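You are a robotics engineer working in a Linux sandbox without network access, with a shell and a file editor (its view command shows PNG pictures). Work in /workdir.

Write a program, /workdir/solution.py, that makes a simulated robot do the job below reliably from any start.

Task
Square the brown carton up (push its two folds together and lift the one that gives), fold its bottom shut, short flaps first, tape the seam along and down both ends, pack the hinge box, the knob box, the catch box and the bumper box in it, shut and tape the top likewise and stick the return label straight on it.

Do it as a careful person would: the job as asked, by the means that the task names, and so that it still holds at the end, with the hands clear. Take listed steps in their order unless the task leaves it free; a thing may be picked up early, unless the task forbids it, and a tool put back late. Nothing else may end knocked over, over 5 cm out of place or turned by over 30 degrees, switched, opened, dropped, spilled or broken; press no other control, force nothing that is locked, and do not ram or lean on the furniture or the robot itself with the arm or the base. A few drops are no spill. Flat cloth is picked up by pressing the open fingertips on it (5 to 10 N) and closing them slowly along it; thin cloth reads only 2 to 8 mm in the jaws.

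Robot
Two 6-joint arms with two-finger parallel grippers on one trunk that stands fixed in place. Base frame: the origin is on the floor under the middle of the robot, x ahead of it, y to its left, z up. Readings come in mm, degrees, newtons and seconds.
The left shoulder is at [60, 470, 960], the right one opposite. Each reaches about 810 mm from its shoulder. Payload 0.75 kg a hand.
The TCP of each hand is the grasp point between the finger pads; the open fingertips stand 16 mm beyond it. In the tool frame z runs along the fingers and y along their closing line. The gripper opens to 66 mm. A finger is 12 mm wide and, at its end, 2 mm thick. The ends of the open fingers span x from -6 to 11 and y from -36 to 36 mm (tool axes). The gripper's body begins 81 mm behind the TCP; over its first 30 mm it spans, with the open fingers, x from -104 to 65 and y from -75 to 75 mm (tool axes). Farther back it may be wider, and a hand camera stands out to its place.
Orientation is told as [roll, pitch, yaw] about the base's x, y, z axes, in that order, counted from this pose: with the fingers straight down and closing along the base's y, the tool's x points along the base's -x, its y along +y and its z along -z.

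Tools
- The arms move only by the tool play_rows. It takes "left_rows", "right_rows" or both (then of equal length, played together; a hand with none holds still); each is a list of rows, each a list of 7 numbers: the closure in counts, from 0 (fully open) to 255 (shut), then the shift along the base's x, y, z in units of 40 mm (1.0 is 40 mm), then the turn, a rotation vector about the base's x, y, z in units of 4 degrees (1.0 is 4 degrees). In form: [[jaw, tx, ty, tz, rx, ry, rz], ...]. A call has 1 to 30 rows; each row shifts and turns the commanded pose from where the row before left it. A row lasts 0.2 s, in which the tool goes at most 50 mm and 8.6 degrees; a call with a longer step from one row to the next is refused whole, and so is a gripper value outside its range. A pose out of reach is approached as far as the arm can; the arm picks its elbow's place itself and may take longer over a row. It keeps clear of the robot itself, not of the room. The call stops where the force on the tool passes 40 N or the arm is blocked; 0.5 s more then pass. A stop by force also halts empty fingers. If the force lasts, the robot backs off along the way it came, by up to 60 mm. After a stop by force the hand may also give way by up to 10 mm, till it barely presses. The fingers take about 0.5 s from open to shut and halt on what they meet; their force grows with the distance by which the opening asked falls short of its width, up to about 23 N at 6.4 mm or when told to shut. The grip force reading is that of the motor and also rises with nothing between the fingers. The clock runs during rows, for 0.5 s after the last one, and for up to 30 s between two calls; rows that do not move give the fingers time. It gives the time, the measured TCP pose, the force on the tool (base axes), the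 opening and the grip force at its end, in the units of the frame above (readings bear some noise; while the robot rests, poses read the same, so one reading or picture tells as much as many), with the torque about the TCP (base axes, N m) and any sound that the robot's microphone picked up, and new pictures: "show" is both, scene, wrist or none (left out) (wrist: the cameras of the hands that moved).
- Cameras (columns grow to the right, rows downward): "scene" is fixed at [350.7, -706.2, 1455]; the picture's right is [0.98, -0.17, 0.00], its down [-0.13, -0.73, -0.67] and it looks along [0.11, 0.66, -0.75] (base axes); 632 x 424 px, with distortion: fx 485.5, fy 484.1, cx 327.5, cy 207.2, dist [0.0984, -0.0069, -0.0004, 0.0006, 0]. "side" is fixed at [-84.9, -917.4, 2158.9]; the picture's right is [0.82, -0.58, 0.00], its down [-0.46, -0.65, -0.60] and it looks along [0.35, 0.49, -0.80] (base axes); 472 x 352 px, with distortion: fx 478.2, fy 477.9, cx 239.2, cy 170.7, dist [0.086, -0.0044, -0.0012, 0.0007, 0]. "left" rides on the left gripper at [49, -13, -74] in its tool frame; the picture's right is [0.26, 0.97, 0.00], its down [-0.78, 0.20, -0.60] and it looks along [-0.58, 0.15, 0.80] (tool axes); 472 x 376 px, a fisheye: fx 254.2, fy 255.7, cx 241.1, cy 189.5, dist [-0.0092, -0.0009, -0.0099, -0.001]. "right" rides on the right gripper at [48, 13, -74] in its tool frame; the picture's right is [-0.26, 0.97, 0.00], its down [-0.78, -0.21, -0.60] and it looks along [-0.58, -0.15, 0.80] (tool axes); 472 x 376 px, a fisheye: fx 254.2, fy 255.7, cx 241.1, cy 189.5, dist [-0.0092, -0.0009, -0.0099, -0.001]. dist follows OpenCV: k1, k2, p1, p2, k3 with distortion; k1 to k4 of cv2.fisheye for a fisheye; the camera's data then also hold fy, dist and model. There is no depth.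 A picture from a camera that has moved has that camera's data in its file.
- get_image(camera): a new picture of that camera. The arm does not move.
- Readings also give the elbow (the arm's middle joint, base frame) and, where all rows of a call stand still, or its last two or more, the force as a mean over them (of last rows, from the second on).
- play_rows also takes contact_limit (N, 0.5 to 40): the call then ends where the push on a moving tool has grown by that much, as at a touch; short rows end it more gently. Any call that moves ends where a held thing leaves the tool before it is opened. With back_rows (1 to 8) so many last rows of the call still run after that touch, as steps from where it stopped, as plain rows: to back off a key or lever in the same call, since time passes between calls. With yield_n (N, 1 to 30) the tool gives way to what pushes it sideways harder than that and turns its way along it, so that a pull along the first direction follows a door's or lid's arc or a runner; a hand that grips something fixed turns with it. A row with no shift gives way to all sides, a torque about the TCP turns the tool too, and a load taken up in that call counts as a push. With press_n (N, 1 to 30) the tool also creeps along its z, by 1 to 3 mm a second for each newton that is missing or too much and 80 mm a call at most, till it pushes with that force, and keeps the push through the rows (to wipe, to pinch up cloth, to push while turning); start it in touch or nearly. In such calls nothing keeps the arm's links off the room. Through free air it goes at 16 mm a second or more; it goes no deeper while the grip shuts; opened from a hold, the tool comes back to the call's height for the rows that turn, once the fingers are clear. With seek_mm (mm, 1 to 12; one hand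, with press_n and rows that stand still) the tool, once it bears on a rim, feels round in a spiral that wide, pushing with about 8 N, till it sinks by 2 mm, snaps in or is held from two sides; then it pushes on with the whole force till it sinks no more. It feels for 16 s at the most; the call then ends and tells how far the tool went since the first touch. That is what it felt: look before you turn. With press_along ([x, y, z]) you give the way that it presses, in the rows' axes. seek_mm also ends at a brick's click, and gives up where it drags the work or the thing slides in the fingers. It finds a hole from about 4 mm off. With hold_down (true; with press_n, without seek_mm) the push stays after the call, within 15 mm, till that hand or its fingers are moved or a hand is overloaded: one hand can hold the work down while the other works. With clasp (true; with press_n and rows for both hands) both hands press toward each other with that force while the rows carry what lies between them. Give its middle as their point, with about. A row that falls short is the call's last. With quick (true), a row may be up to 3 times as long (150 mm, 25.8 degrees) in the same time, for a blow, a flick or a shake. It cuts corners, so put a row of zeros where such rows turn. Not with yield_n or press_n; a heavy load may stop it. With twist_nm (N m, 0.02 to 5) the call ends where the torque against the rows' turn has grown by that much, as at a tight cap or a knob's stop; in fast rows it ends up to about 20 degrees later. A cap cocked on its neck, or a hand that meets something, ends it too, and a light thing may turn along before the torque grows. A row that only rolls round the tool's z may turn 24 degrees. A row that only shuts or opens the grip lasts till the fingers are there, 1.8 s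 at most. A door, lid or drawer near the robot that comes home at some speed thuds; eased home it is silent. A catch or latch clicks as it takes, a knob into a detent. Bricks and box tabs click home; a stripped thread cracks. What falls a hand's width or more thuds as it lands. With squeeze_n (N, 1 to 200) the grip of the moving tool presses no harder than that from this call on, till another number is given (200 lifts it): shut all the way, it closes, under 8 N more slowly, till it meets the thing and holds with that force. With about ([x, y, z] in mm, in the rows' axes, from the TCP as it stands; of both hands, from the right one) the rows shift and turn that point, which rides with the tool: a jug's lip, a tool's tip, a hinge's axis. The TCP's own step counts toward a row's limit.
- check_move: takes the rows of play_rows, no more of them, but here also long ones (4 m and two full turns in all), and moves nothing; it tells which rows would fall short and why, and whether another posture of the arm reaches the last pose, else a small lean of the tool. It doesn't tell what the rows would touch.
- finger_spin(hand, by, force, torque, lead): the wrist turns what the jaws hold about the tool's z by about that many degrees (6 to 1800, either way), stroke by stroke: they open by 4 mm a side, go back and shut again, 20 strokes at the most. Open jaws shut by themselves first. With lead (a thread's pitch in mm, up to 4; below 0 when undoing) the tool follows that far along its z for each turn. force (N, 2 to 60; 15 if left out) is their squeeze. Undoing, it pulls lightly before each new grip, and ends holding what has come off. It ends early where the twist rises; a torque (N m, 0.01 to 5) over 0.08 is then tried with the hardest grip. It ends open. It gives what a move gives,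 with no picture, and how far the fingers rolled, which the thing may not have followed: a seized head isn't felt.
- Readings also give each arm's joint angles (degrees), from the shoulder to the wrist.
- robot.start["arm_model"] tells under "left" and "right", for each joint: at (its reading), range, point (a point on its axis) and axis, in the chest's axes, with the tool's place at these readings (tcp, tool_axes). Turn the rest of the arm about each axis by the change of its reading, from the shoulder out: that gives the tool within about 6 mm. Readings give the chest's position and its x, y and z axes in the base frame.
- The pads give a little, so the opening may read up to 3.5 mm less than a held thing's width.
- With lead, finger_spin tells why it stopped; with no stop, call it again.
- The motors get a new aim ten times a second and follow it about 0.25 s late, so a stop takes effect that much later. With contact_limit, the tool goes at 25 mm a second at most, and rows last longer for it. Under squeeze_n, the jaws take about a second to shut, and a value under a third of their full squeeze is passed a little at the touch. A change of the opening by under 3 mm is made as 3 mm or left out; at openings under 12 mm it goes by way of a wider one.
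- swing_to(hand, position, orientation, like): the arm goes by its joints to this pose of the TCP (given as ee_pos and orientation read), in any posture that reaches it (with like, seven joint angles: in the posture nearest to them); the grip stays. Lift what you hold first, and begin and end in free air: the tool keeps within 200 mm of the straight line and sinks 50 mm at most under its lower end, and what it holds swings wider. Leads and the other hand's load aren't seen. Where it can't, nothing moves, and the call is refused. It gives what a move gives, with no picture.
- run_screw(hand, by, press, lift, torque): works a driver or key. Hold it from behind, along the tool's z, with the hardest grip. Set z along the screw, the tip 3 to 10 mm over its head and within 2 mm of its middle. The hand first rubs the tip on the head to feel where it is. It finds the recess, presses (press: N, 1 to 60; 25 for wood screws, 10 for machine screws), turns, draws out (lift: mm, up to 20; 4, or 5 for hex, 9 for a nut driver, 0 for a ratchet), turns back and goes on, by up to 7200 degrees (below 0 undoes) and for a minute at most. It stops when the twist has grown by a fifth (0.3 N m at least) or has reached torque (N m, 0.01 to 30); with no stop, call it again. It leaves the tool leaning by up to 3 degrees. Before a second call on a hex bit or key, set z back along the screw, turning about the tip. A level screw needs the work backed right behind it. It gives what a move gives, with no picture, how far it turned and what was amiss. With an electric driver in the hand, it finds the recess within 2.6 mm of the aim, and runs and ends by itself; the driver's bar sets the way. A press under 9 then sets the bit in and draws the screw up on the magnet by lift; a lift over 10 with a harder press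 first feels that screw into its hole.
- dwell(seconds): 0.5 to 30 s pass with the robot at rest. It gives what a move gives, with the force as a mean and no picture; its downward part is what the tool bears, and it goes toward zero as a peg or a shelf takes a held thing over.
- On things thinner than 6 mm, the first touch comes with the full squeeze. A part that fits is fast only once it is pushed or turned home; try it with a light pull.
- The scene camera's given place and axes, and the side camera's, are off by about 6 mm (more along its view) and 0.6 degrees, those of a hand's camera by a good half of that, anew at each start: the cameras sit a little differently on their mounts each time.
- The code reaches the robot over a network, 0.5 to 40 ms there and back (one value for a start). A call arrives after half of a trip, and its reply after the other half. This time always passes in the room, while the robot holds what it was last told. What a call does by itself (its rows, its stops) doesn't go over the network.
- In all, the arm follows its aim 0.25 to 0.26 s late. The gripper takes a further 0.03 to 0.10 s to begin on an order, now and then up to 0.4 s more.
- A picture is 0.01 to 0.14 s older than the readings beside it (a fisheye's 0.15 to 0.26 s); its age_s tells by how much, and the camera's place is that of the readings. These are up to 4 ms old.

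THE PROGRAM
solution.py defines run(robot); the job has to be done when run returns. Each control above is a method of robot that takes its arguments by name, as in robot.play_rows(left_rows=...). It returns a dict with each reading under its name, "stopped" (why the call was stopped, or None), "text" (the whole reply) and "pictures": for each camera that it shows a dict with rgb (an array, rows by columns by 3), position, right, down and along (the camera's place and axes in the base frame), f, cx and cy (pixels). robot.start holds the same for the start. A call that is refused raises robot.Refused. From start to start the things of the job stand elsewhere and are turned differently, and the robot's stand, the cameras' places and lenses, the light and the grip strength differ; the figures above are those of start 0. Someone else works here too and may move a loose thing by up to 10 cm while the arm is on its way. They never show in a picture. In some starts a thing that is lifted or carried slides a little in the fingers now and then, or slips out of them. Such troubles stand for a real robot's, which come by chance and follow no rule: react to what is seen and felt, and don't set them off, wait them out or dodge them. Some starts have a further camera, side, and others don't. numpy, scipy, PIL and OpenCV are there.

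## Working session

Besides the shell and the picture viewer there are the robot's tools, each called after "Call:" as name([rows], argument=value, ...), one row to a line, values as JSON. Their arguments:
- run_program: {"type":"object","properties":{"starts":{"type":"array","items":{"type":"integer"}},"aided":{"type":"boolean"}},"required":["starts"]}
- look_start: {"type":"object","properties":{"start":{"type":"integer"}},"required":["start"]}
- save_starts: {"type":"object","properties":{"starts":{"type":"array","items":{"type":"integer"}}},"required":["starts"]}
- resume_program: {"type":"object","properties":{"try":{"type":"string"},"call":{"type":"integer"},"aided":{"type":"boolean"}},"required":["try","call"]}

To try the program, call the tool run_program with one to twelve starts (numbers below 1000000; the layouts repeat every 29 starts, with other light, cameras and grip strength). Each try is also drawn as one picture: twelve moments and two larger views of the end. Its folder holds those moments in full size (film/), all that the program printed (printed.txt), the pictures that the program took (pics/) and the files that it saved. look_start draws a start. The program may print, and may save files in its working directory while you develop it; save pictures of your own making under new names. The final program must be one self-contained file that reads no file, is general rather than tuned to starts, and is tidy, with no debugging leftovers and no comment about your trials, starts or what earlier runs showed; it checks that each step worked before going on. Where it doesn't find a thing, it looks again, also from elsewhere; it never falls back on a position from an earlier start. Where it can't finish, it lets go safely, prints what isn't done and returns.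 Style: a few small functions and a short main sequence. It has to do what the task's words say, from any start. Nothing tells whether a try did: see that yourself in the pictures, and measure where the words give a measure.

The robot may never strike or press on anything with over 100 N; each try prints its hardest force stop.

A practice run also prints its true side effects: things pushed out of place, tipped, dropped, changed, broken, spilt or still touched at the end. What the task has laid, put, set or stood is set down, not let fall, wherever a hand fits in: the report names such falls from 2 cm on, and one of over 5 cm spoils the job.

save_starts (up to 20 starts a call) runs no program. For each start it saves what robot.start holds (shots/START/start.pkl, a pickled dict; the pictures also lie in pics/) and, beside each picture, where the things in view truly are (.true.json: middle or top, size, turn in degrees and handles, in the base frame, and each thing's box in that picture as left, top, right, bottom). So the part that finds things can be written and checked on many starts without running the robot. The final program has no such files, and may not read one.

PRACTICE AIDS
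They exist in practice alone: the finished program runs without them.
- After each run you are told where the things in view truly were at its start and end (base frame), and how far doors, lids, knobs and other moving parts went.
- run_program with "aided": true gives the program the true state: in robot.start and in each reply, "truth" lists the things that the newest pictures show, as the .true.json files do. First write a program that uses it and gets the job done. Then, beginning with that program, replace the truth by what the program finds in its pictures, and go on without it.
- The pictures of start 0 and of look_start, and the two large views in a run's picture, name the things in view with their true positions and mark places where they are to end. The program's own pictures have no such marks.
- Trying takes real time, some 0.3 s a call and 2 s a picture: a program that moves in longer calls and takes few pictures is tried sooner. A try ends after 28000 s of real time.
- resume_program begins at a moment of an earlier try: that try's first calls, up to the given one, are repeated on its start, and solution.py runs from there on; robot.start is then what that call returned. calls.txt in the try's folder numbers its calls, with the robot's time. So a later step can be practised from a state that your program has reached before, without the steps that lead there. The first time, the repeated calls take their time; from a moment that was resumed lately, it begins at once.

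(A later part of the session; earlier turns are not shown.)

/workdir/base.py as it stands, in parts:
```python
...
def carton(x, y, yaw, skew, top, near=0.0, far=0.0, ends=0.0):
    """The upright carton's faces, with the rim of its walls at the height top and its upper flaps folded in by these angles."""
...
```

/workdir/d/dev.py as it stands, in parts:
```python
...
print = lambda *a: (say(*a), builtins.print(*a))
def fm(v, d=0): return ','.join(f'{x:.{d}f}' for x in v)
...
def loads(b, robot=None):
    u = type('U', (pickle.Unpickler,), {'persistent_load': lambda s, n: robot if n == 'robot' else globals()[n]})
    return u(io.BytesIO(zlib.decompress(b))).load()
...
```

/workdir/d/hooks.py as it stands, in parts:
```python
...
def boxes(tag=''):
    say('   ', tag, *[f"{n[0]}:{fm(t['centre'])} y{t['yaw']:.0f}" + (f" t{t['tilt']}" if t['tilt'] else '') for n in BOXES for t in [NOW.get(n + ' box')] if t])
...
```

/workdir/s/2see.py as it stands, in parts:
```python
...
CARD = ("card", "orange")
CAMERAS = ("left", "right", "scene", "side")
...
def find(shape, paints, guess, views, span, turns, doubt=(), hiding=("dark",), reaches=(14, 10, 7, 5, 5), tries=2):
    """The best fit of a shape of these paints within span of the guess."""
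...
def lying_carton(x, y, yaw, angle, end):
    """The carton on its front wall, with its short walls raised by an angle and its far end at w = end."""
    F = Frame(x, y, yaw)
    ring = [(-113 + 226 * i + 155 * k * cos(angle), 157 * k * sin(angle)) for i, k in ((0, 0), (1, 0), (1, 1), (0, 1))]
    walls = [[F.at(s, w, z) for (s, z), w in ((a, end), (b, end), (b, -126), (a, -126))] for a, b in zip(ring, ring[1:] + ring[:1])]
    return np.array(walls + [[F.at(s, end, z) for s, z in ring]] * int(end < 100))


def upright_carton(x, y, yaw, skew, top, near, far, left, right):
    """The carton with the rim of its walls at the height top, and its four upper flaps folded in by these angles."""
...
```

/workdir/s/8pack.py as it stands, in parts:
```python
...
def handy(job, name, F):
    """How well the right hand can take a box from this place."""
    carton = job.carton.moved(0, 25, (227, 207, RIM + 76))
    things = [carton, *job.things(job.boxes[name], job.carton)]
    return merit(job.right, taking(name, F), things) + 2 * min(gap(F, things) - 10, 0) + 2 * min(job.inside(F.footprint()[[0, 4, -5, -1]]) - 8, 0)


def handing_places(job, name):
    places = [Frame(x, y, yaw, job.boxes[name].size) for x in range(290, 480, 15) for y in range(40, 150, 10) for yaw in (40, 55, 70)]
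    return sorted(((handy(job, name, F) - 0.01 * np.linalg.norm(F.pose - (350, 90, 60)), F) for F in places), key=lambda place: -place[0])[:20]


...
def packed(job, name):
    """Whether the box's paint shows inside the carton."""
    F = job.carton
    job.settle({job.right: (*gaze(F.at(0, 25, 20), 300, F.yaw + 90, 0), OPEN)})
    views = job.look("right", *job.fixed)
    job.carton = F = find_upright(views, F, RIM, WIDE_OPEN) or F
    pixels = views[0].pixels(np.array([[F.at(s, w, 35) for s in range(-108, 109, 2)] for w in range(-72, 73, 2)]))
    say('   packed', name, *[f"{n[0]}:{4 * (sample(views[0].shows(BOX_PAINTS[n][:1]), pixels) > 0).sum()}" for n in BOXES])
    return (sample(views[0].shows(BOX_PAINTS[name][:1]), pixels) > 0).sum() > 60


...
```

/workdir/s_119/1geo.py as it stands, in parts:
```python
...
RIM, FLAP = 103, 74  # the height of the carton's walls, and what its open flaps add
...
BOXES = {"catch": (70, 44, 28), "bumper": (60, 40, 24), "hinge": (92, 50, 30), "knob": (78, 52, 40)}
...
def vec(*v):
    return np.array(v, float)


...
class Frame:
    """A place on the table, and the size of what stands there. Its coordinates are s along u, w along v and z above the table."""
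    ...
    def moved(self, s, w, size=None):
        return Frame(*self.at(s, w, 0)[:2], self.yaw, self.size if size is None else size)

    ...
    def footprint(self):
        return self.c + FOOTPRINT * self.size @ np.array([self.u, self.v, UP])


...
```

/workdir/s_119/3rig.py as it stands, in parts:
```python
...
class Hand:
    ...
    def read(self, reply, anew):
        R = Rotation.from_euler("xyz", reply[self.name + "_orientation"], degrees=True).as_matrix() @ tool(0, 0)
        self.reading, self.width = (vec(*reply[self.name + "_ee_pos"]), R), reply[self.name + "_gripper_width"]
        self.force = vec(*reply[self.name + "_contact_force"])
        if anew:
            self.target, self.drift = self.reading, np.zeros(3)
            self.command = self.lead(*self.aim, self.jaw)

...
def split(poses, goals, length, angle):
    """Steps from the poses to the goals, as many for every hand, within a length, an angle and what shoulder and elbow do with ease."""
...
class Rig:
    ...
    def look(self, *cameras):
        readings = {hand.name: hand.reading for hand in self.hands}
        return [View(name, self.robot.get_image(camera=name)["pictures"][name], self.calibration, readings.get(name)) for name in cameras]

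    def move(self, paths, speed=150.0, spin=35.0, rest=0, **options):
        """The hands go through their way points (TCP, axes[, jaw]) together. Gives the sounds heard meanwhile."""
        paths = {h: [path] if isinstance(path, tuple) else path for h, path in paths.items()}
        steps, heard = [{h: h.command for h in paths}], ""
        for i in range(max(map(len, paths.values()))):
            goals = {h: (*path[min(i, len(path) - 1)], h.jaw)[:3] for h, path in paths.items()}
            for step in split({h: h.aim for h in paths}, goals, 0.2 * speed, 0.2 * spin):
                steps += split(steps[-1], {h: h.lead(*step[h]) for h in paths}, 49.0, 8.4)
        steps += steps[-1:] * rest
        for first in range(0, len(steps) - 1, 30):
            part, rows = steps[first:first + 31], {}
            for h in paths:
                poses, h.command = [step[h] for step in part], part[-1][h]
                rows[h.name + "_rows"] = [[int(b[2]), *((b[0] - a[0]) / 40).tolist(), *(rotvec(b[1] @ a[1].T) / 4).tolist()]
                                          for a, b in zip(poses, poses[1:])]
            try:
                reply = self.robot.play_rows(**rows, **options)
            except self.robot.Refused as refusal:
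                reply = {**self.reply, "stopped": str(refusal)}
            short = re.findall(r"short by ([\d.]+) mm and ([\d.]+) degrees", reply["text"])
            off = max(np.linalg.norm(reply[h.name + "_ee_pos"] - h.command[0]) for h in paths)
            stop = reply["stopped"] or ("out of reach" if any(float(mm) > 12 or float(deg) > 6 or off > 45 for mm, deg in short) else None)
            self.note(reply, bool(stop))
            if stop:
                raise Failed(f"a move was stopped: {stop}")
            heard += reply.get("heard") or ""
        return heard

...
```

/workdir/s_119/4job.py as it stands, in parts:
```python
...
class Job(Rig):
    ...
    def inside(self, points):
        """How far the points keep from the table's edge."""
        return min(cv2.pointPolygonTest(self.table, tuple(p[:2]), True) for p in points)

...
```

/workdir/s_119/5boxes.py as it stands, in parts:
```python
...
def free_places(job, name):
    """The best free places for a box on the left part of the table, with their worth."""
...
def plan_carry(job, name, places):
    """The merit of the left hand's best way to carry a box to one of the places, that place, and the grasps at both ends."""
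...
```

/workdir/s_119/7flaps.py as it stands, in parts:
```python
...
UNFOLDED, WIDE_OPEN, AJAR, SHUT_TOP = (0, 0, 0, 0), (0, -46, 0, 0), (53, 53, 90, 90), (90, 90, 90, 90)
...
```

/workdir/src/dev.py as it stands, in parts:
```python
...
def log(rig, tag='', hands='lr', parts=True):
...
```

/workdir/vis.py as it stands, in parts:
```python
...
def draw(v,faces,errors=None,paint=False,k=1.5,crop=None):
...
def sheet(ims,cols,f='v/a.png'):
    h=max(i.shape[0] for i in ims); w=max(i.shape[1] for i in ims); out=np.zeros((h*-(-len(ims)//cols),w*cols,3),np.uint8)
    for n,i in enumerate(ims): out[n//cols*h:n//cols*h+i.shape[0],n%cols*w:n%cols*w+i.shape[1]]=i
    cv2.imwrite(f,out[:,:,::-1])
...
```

View /workdir/v/a.png

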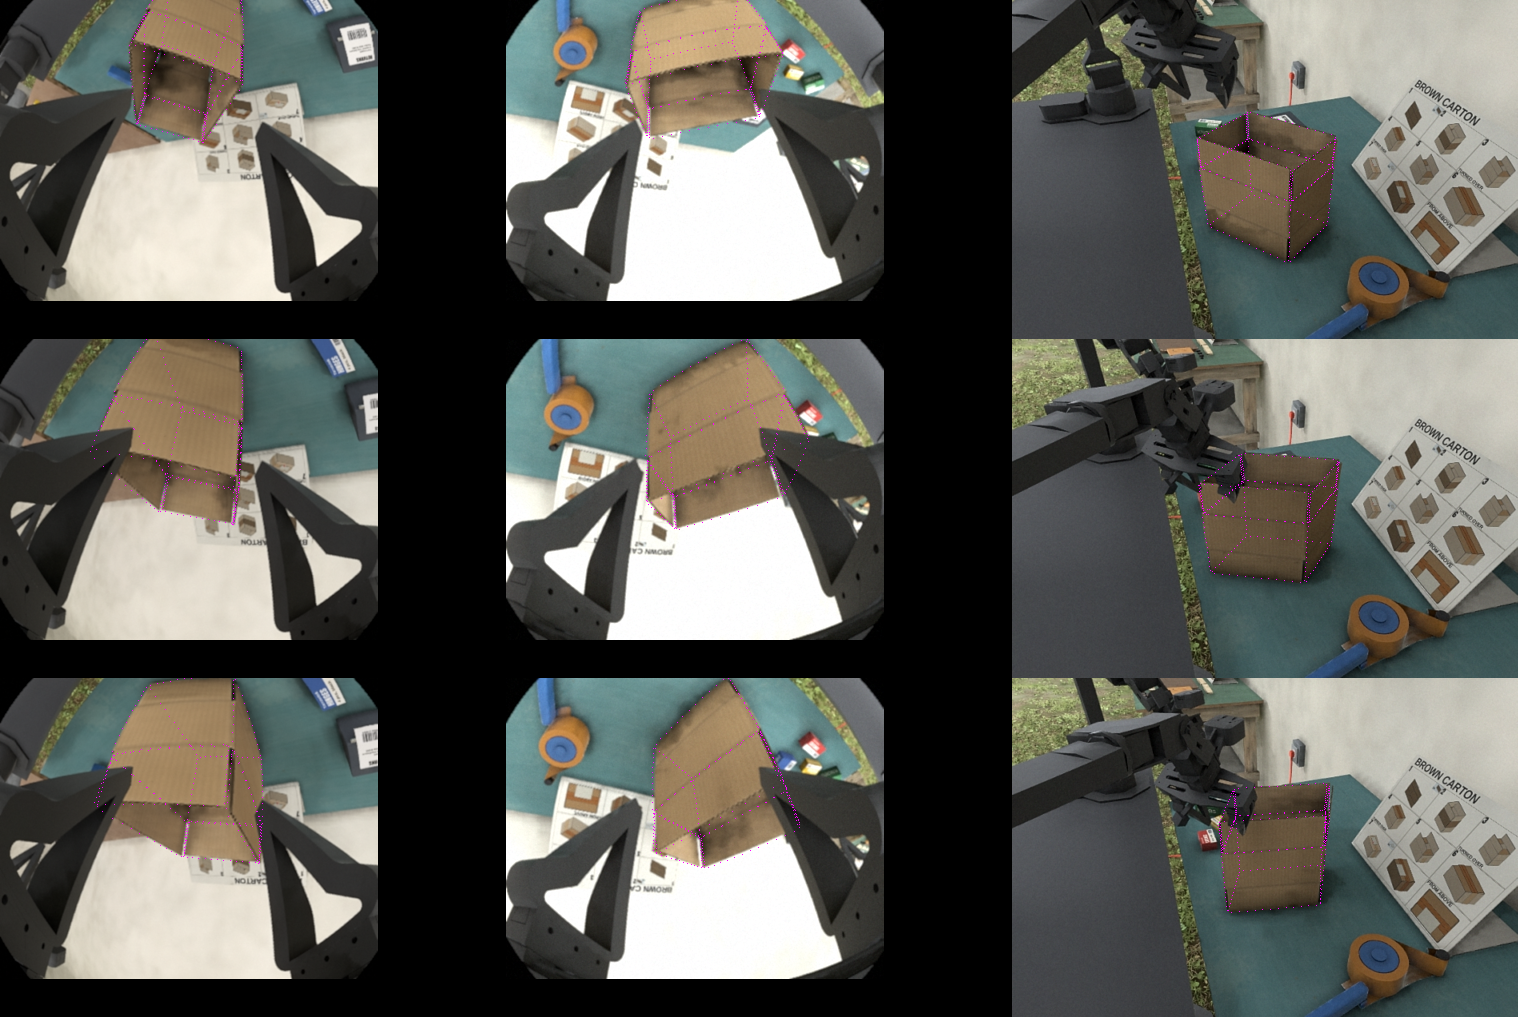

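```bash
cd /workdir; grep -h '^\[square\]' runs/11[0-9]_*/log.txt runs/120_*/log.txt 2>/dev/null | grep -o 'lw=[0-9]*' | sort | uniq -c | tr '\n' ';'; echo; sed -n 49,70p runs/119_start138/calls.txt | awk '{print $1,$2,$4}' | tr '\n' ';' | sed 's/play_rows/P/g; s/get_image/I/g'; echo;  sed -n 49,64p runs/120_start138/calls.txt | awk '{print $1,$2,$4}' | tr '\n' ';' | sed 's/play_rows/P/g; s/get_image/I/g'; echo; grep -h -B3 '^\[square\]' runs/11[3-9]_*/log.txt | grep -i 'stop\|FAILED\|short' | cut -c1-150 | head -20; ls runs/119_start138/film runs/119_start125/film; cat > t_sq.py <<'E'
from vis import *
import sys
for f in sorted(glob.glob('runs/118_*/find_*.bin')+glob.glob('runs/120_*/find_*.bin')):
    b=open(f,'rb').read()
    try: name,a,k,now=loads(b)
    except Exception as e: continue
    if name=='find_lying' and a[2]==127:
        views,near,end=a
        fit = find(lambda x, y, yaw, angle: lying_carton(x, y, yaw, angle, end), CARD, (*near.pose, 90), views, 130, range(-40, 41, 10), (8,))
        print(f[5:-4], fit.values[3].round(1), now.get('left wall',{}).get('now'), fit.values[:3]-near.pose)
E
timeout 250 python3 t_sq.py | awk 'NR%2==1'
```

```text
      2 lw=135;      1 lw=2;      1 lw=83;      1 lw=84;      1 lw=86;      3 lw=87;      4 lw=88;      1 lw=89;      5 lw=90;     13 lw=91;     24 lw=92;
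49 85.8 P;50 90.2 P;51 93.3 P;52 93.3 I;53 93.4 I;54 93.5 I;55 97.7 P;56 97.7 I;57 97.8 I;58 100.7 P;59 103.2 P;60 104.3 P;61 105.2 P;62 106.6 P;63 108.5 P;64 111.2 P;65 114.6 P;66 116.1 P;67 128.6 dwell;68 130.9 P;69 132.8 P;70 137.0 P;
49 87.9 P;50 87.9 I;51 87.9 I;52 90.8 P;53 93.3 P;54 94.4 P;55 95.3 P;56 96.6 P;57 98.6 P;58 101.3 P;59 104.6 P;60 106.2 P;61 118.7 dwell;62 121.0 P;63 122.9 P;64 127.1 P;
  #58 STOP ['square:22', 'square_up:4'] stopped in row 16 (right hand): the force on the tool passed its limit at 41 N (the readings are from after th
  FAILED square a move was stopped: stopped in row 16 (right hand): the force on the tool passed its limit at 41 N (the readings are from after the st
  #75 STOP ['square:22', 'square_up:4'] stopped in row 16 (right hand): the force on the tool passed its limit at 52 N (the readings are from after th
  FAILED square a move was stopped: stopped in row 16 (right hand): the force on the tool passed its limit at 52 N (the readings are from after the st
  #81 STOP ['square:24', 'square_up:6'] stopped in row 5 (right hand): the force on the tool passed its limit at 46 N (the readings are from after the
  #81 STOP ['square:24', 'square_up:6'] stopped in row 3 (left hand): the force on the tool passed its limit at 40 N (the readings are from after the 
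  #60 STOP ['square:24', 'square_up:6'] stopped in row 5 (right hand): the force on the tool passed its limit at 48 N (the readings are from after the
runs/119_start125/film:
00_0s.png
01_60s.png
02_110s.png
03_170s.png
04_245s.png
05_331s.png
06_397s.png
07_506s.png
08_565s.png
09_668s.png
10_829s.png
11_994s.png

runs/119_start138/film:
00_0s.png
01_15s.png
02_46s.png
03_65s.png
04_82s.png
05_107s.png
06_137s.png
07_156s.png
08_182s.png
09_195s.png
10_228s.png
11_249s.png
118_start25/find_89_16 86.9 87.8 [ 2.  -3.9 -5.7]
118_start27/find_105_17 93.8 92.2 [0.5 4.3 0.4]
118_start28/find_109_18 93.2 91.4 [-0.5  0.7 -1.3]
118_start29/find_86_16 92.6 91.6 [ 3.2  1.6 -1. ]
118_start34/find_125_20 91.5 92.1 [-2.3 -2.6 -0.7]
118_start35/find_77_15 87.7 87.4 [-0.5  2.9 -1.3]
118_start40/find_81_15 85.4 87.1 [-1.3  0.1 -2.8]
118_start41/find_70_14 88.7 87.9 [ 1.1  1.8 -3.4]
118_start42/find_125_21 88.0 90.1 [-0.4 -3.7 -2.2]
118_start43/find_68_14 89.8 92.0 [ 0.5 -4.  -3. ]
118_start44/find_47_12 89.5 91.7 [ 4.9  8.1 -0.1]
118_start45/find_142_22 88.9 89.6 [ 4.   0.2 -2.8]
120_start125/find_125_20 91.1 91.5 [ 3.7 -0.8 -1.1]
120_start136/find_70_14 92.4 91.8 [ 2.7 -1.5 -3. ]
120_start138/find_68_14 86.4 88.6 [ 1.6 -7.1 -3.2]
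120_start140/find_70_14 93.2 91.6 [ 4.6  4.5 -1.1]
```

```bash
cd /workdir; cat > t_edge.py <<'E'
from vis import *
import sys,copy
def job_at(D,tag):
    for l in open(D+'/log.txt'):
        if l.startswith('['+tag): 
            n=l.split('#')[1].split()[0]; return loads(open(f'{D}/ck_{n}.bin','rb').read())[0]
def one(D):
    out=D[5:]
    job=job_at(D,'survey')
    if not job: return ''
    edge=lambda F: job.inside(F.footprint()[[0,4,-5,-1]])
    out+=' ex%d,%d |'%tuple(next(x for x in range(100,600) if job.inside([vec(x,y,0)])>0) for y in (90,250))
    for _ in BOXES:
        names = [name for name, box in job.boxes.items() if box.footprint()[:, 1].min() < 120]
        if names:
            name = max(names, key=lambda n: plan_carry(job, n, free_places(job, n))[0] + 0.02 * job.boxes[n].c[1])
            m,F,a,b=plan_carry(job,name,free_places(job,name)); job.boxes[name]=F
            out+=f' {name[0]}:{fm(F.pose)} e{edge(F):.0f} m{m:.0f}'
    job.carton=Frame(395,-145,-50,(227,157,103)); job.carton.flaps=WIDE_OPEN; out+=' ||'
    job.carton.bulk=job.carton.moved(0, 30, (227, 217, RIM + 76))
    for name in list(BOXES):
        m,F,a,b=plan_carry(job,name,handing_places(job,name)); out+=f' {name[0]}:{fm(F.pose)} e{edge(F):.0f} h{handy(job,name,F):.0f} m{m:.0f}'; del job.boxes[name]
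    return out
from multiprocessing import Pool
Ds=sorted(glob.glob('runs/118_*')+glob.glob('runs/120_*'))
for r in Pool(8).imap(one,Ds): print(r)
E
nproc; time python3 t_edge.py; cat s/1geo.py | sed -n 1,45p
```

```text
2
118_start25 ex306,309 | k:515,270,-90 e41 m85 b:350,190,-90 e22 m84 c:485,170,0 e143 m39 || c:350,90,55 e7 h25 m87 b:350,80,40 e9 h31 m95 h:350,90,70 e6 h18 m82 k:350,90,70 e7 h23 m87
118_start27 ex310,312 | h:365,280,-90 e27 m86 c:440,350,-90 e105 m82 || c:350,90,70 e8 h23 m87 b:350,90,55 e7 h25 m84 h:365,90,70 e17 h11 m74 k:365,90,40 e9 h18 m60
118_start28 ex316,316 | k:365,250,-90 e11 m86 b:470,260,-90 e10 m80 h:560,240,-90 e14 m78 c:470,180,-90 e85 m56 || c:365,90,40 e9 h20 m84 b:365,90,40 e14 h21 m85 h:365,90,70 e11 h11 m74 k:365,90,70 e12 h12 m76
118_start29 ex307,306 | h:350,280,-90 e20 m86 c:425,350,-90 e65 m27 || c:350,90,70 e11 h23 m87 b:350,80,40 e7 h30 m94 h:350,90,70 e4 h15 m78 k:350,90,70 e5 h20 m84
118_start34 ex261,261 | k:305,250,-90 e11 m86 h:395,240,-90 e16 m85 c:485,260,-90 e9 m63 b:305,170,-90 e25 m-61 || c:335,80,55 e37 h32 m96 b:335,90,55 e41 h32 m96 h:335,80,55 e28 h32 m96 k:335,80,55 e31 h32 m96
118_start35 ex311,311 | c:350,290,-90 e18 m86 b:425,350,-90 e95 m59 || c:350,90,70 e7 h22 m86 b:350,90,55 e6 h24 m88 h:365,90,70 e16 h11 m74 k:365,90,40 e8 h18 m79
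118_start40 ex261,261 | h:305,280,-90 e20 m87 b:395,270,-90 e50 m86 c:470,290,-90 e25 m81 || c:335,80,55 e37 h32 m95 b:335,90,55 e41 h32 m96 h:335,80,55 e28 h32 m96 k:335,80,55 e31 h32 m96
118_start41 ex262,261 | h:305,290,-90 e20 m86 c:395,300,-90 e67 m85 || c:335,80,55 e35 h32 m96 b:335,90,55 e40 h32 m96 h:335,80,55 e26 h32 m96 k:335,80,55 e29 h32 m96
118_start42 ex266,266 | k:305,270,-90 e14 m87 c:395,270,-90 e45 m86 h:410,180,-90 e120 m76 b:545,310,-90 e10 m34 || c:335,80,55 e32 h32 m96 b:335,90,55 e36 h32 m96 h:335,80,55 e23 h32 m93 k:335,80,55 e26 h32 m96
118_start43 ex266,266 | h:305,350,-90 e15 m80 || c:335,80,55 e32 h32 m96 b:335,90,55 e36 h32 m96 h:335,80,55 e23 h32 m96 k:335,80,55 e26 h32 m96
118_start44 ex262,261 | || c:335,80,55 e35 h32 m96 b:335,90,55 e40 h32 m91 h:335,80,55 e26 h32 m96 k:335,80,55 e29 h32 m96
118_start45 ex221,311 | c:305,200,-90 e12 m85 b:395,210,-90 e12 m79 k:470,200,-90 e15 m74 h:575,200,-90 e9 m-250 || c:335,80,55 e77 h32 m96 b:335,90,55 e81 h32 m87 h:335,80,55 e68 h32 m95 k:335,80,55 e71 h32 m96
120_start125 ex266,268 | c:305,250,-90 e12 m84 k:395,250,-90 e11 m83 b:500,260,-90 e10 m81 h:575,190,-90 e64 m-69 || c:335,80,55 e32 h32 m96 b:335,90,55 e36 h32 m96 h:335,80,55 e23 h32 m95 k:335,80,55 e26 h32 m96
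120_start136 ex321,321 | h:365,300,-90 e20 m86 c:455,280,-90 e84 m74 || c:365,100,55 e7 h13 m77 b:365,90,40 e9 h21 m74 h:380,80,70 e21 h10 m73 k:380,80,70 e22 h11 m75
120_start138 ex213,214 | c:290,200,-90 e55 m83 || c:335,80,55 e85 h32 m96 b:335,90,55 e89 h32 m96 h:335,80,55 e76 h32 m96 k:335,80,55 e79 h32 m96
120_start140 ex266,266 | h:305,320,-90 e15 m87 c:395,340,-90 e20 m82 || c:335,80,55 e32 h32 m96 b:335,90,55 e36 h32 m93 h:335,80,55 e23 h32 m96 k:335,80,55 e26 h32 m96
"""Erects, packs, tapes and labels the carton. Millimetres, degrees and newtons, in the base frame."""
import re
from contextlib import suppress

import cv2
import numpy as np
from scipy.linalg import block_diag
from scipy.spatial.transform import Rotation

TABLE = 740.0
UP = np.array([0.0, 0.0, 1.0])
SHOULDER = {"left": np.array([60.0, 470.0, 960.0]), "right": np.array([60.0, -470.0, 960.0])}
STIFFNESS = np.array([78.0, 250, 227, 38, 70, 10])  # N m per radian, from the waist to the wrist
TIP = 16.0
RIM, FLAP = 103, 74  # the height of the carton's walls, and what its open flaps add
OPEN, SHUT = 0, 255
BOXES = {"catch": (70, 44, 28), "bumper": (60, 40, 24), "hinge": (92, 50, 30), "knob": (78, 52, 40)}
BOX_PAINTS = {"catch": ("red", "white"), "bumper": ("yellow", "grass", "white"), "hinge": ("blue", "white"), "knob": ("green", "white")}
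FOOTPRINT = np.array([(s, w, 0) for s in np.linspace(-0.5, 0.5, 7) for w in np.linspace(-0.5, 0.5, 5)])


class Failed(Exception):
    pass


# ---------------------------------------------------------------- geometry

def vec(*v):
    return np.array(v, float)


def unit(v):
    return np.asarray(v, float) / np.linalg.norm(v)


def sin(deg):
    return np.sin(np.radians(deg))


def cos(deg):
    return np.cos(np.radians(deg))


def heading(deg):
    return vec(cos(deg), sin(deg), 0)
real	0m46.061s
user	1m24.416s
sys	0m0.226s
```

```bash
cd /workdir; grep -H 'STOP.*held thing' runs/1[01][0-9]_*/log.txt runs/120_*/log.txt 2>/dev/null | sed 's/runs.//; s/.log.txt//; s/stopped in //; s/: the held.*//' | grep -v 'fold_short' | cut -c1-120; echo; grep -h 'pick [lr]' runs/11[0-9]_*/log.txt runs/120_*/log.txt | awk '{print $3,$5}' | sort | uniq -c
```

```text
101_start1:  #21 STOP ['pick_box:13', 'pick_box:1'] row 4 (left hand)
101_start1:  #42 STOP ['carry:11', 'make_room:6'] row 18 (left hand)
110_start7:  #213 STOP ['hang_gun:3', 'tape:6'] row 7 (right hand)
111_start1:  #304 STOP ['carry:11', 'pack_box:6'] row 3 (left hand)
111_start1:  #325 STOP ['pick_box:13', 'pick_box:1'] row 4 (right hand)
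111_start4:  #41 STOP ['pick_box:13', 'pick_box:1'] row 4 (left hand)
111_start4:  #495 STOP ['hang_gun:3', 'tape:8'] row 9 (right hand)
114_start16:  #40 STOP ['pick_box:15', 'pick_box:1'] row 4 (left hand)
114_start17:  #318 STOP ['carry:11', 'pack_box:6'] row 5 (left hand)
114_start21:  #247 STOP ['pick_box:15', 'pick_box:1'] row 4 (left hand)
114_start21:  #363 STOP ['pick_box:15', 'pick_box:1'] row 4 (left hand)
114_start21:  #364 STOP ['withdraw:11', 'persist:12'] row 1 (left hand)
114_start22:  #328 STOP ['hover:2', 'pick_box:3'] row 1 (left hand)
118_start25:  #141 STOP ['take_gun:10', 'persist:7'] row 5 (right hand)
118_start27:  #266 STOP ['take_gun:10', 'persist:7'] row 10 (right hand)
118_start42:  #39 STOP ['pick_box:18', 'pick_box:1'] row 4 (left hand)
118_start43:  #251 STOP ['stow:6', 'pack_box:8'] row 4 (right hand)
118_start43:  #278 STOP ['stow:6', 'pack_box:8'] row 4 (right hand)
118_start44:  #216 STOP ['carry:11', 'pack_box:6'] row 17 (left hand)

     28 l False
    344 l True
     10 r False
    190 r True
```

```bash
cd /workdir; cat > t_136.py <<'E'
from vis import *
name,a,k,now=loads(open('runs/120_start136/find_384_43.bin','rb').read())
views,near,top,state=a
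fit=find(upright_carton, CARD, (*near.pose, 0, top, *state), views, 130, range(-40, 41, 10), (4, 1, 10, 10, 10, 10), tries=1)
print(fit.values,fit.share,fit.agreed)
sheet([draw(v,upright_carton(*fit.values),fit.errors[CAMERAS.index(v.camera)],paint=p,k=1.0 if v.camera=='right' else 2,crop=None if v.camera=='right' else 370) for p in (0,1) for v in views],3)
for f in sorted(glob.glob('runs/118_start2[578]/find_*.bin')+glob.glob('runs/120_*/find_*.bin')):
    name,a,k,now=loads(open(f,'rb').read())
    if name=='find_upright' and a[0][0].camera=='right' and a[0][0].read[0][2]<1010 and abs(a[0][0].read[1][2,2])<0.97:
        views,near,top,state=a; o=f[5:-4]
        for hid in (("dark",),("dark","red","yellow","blue","green")):
            fit=find(upright_carton, CARD, (*near.pose, 0, top, *state), views, 130, range(-40, 41, 10), (4, 1, 10, 10, 10, 10), hid, tries=1)
            o+=' | %s %.2f/%d'%(fm(fit.values[:3]-near.pose),fit.share,fit.agreed)
        print(o,len(views))
E
python3 t_136.py
```

```text
[ 404.8 -155.4  -44.6    1.5  103.    -1.6  -52.7   -2.1    1.8] 0.6712014094442199 54.58230698731941
118_start25/find_287_32 | 0,-1,-1 0.86/104 | -0,-1,-1 0.87/105 3
118_start25/find_326_36 | -0,0,-2 0.89/109 | -0,0,-2 0.91/109 3
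118_start25/find_362_40 | 0,-1,-1 0.86/102 | 0,-1,-1 0.93/103 3
118_start25/find_401_44 | 0,-1,-1 0.85/102 | -0,-1,-1 0.93/102 3
118_start27/find_412_39 | 2,0,-0 0.85/143 | 2,1,-0 0.90/142 3
118_start27/find_452_43 | 1,1,-1 0.88/139 | 1,1,-1 0.91/140 3
118_start27/find_488_47 | 0,1,-1 0.85/137 | 0,1,-1 0.88/137 3
118_start27/find_534_52 | 0,-0,-1 0.81/137 | 0,-0,-1 0.89/136 3
118_start28/find_299_33 | 0,-0,-1 0.89/136 | 0,-0,-1 0.90/136 3
118_start28/find_338_37 | 0,-0,-1 0.95/142 | 0,-0,-1 0.97/143 3
118_start28/find_374_41 | 0,-1,-1 0.88/135 | 0,-1,-1 0.95/136 3
118_start28/find_419_47 | 1,-1,-1 0.87/133 | 1,-1,-1 0.95/135 3
120_start125/find_295_35 | 1,-2,0 0.89/94 | 1,-2,0 0.92/96 3
120_start125/find_335_39 | 1,-1,-1 0.89/95 | 1,-1,-1 0.92/95 3
120_start125/find_372_43 | 1,-1,-1 0.88/92 | 1,-1,-1 0.91/90 3
120_start125/find_412_47 | 1,-2,-1 0.84/92 | 1,-3,-1 0.88/92 3
120_start136/find_266_31 | 1,-0,-0 0.74/58 | 1,-1,-0 0.79/59 3
120_start136/find_307_35 | 1,1,-2 0.71/58 | 1,0,-1 0.76/58 3
120_start136/find_344_39 | -1,-6,1 0.76/55 | -1,-7,1 0.79/57 3
120_start136/find_384_43 | 2,-1,-1 0.67/54 | 2,-1,-1 0.73/54 3
120_start138/find_251_30 | -0,-1,-1 0.88/132 | -0,-1,-1 0.89/124 3
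120_start138/find_292_34 | -0,1,-2 0.88/133 | -0,1,-2 0.87/128 3
120_start138/find_335_40 | 0,-0,-1 0.85/130 | 0,-0,-1 0.89/126 3
120_start138/find_375_44 | 0,-1,-2 0.80/131 | 0,-1,-2 0.89/128 3
120_start140/find_239_29 | 1,-0,-1 0.89/156 | 1,-0,-1 0.90/149 3
120_start140/find_279_33 | -1,-1,-1 0.89/156 | -1,-1,-1 0.90/153 3
120_start140/find_316_37 | -1,-1,-1 0.83/146 | -1,-1,-1 0.88/142 3
120_start140/find_356_41 | -1,-1,-1 0.81/145 | -1,-1,-1 0.88/143 3
```

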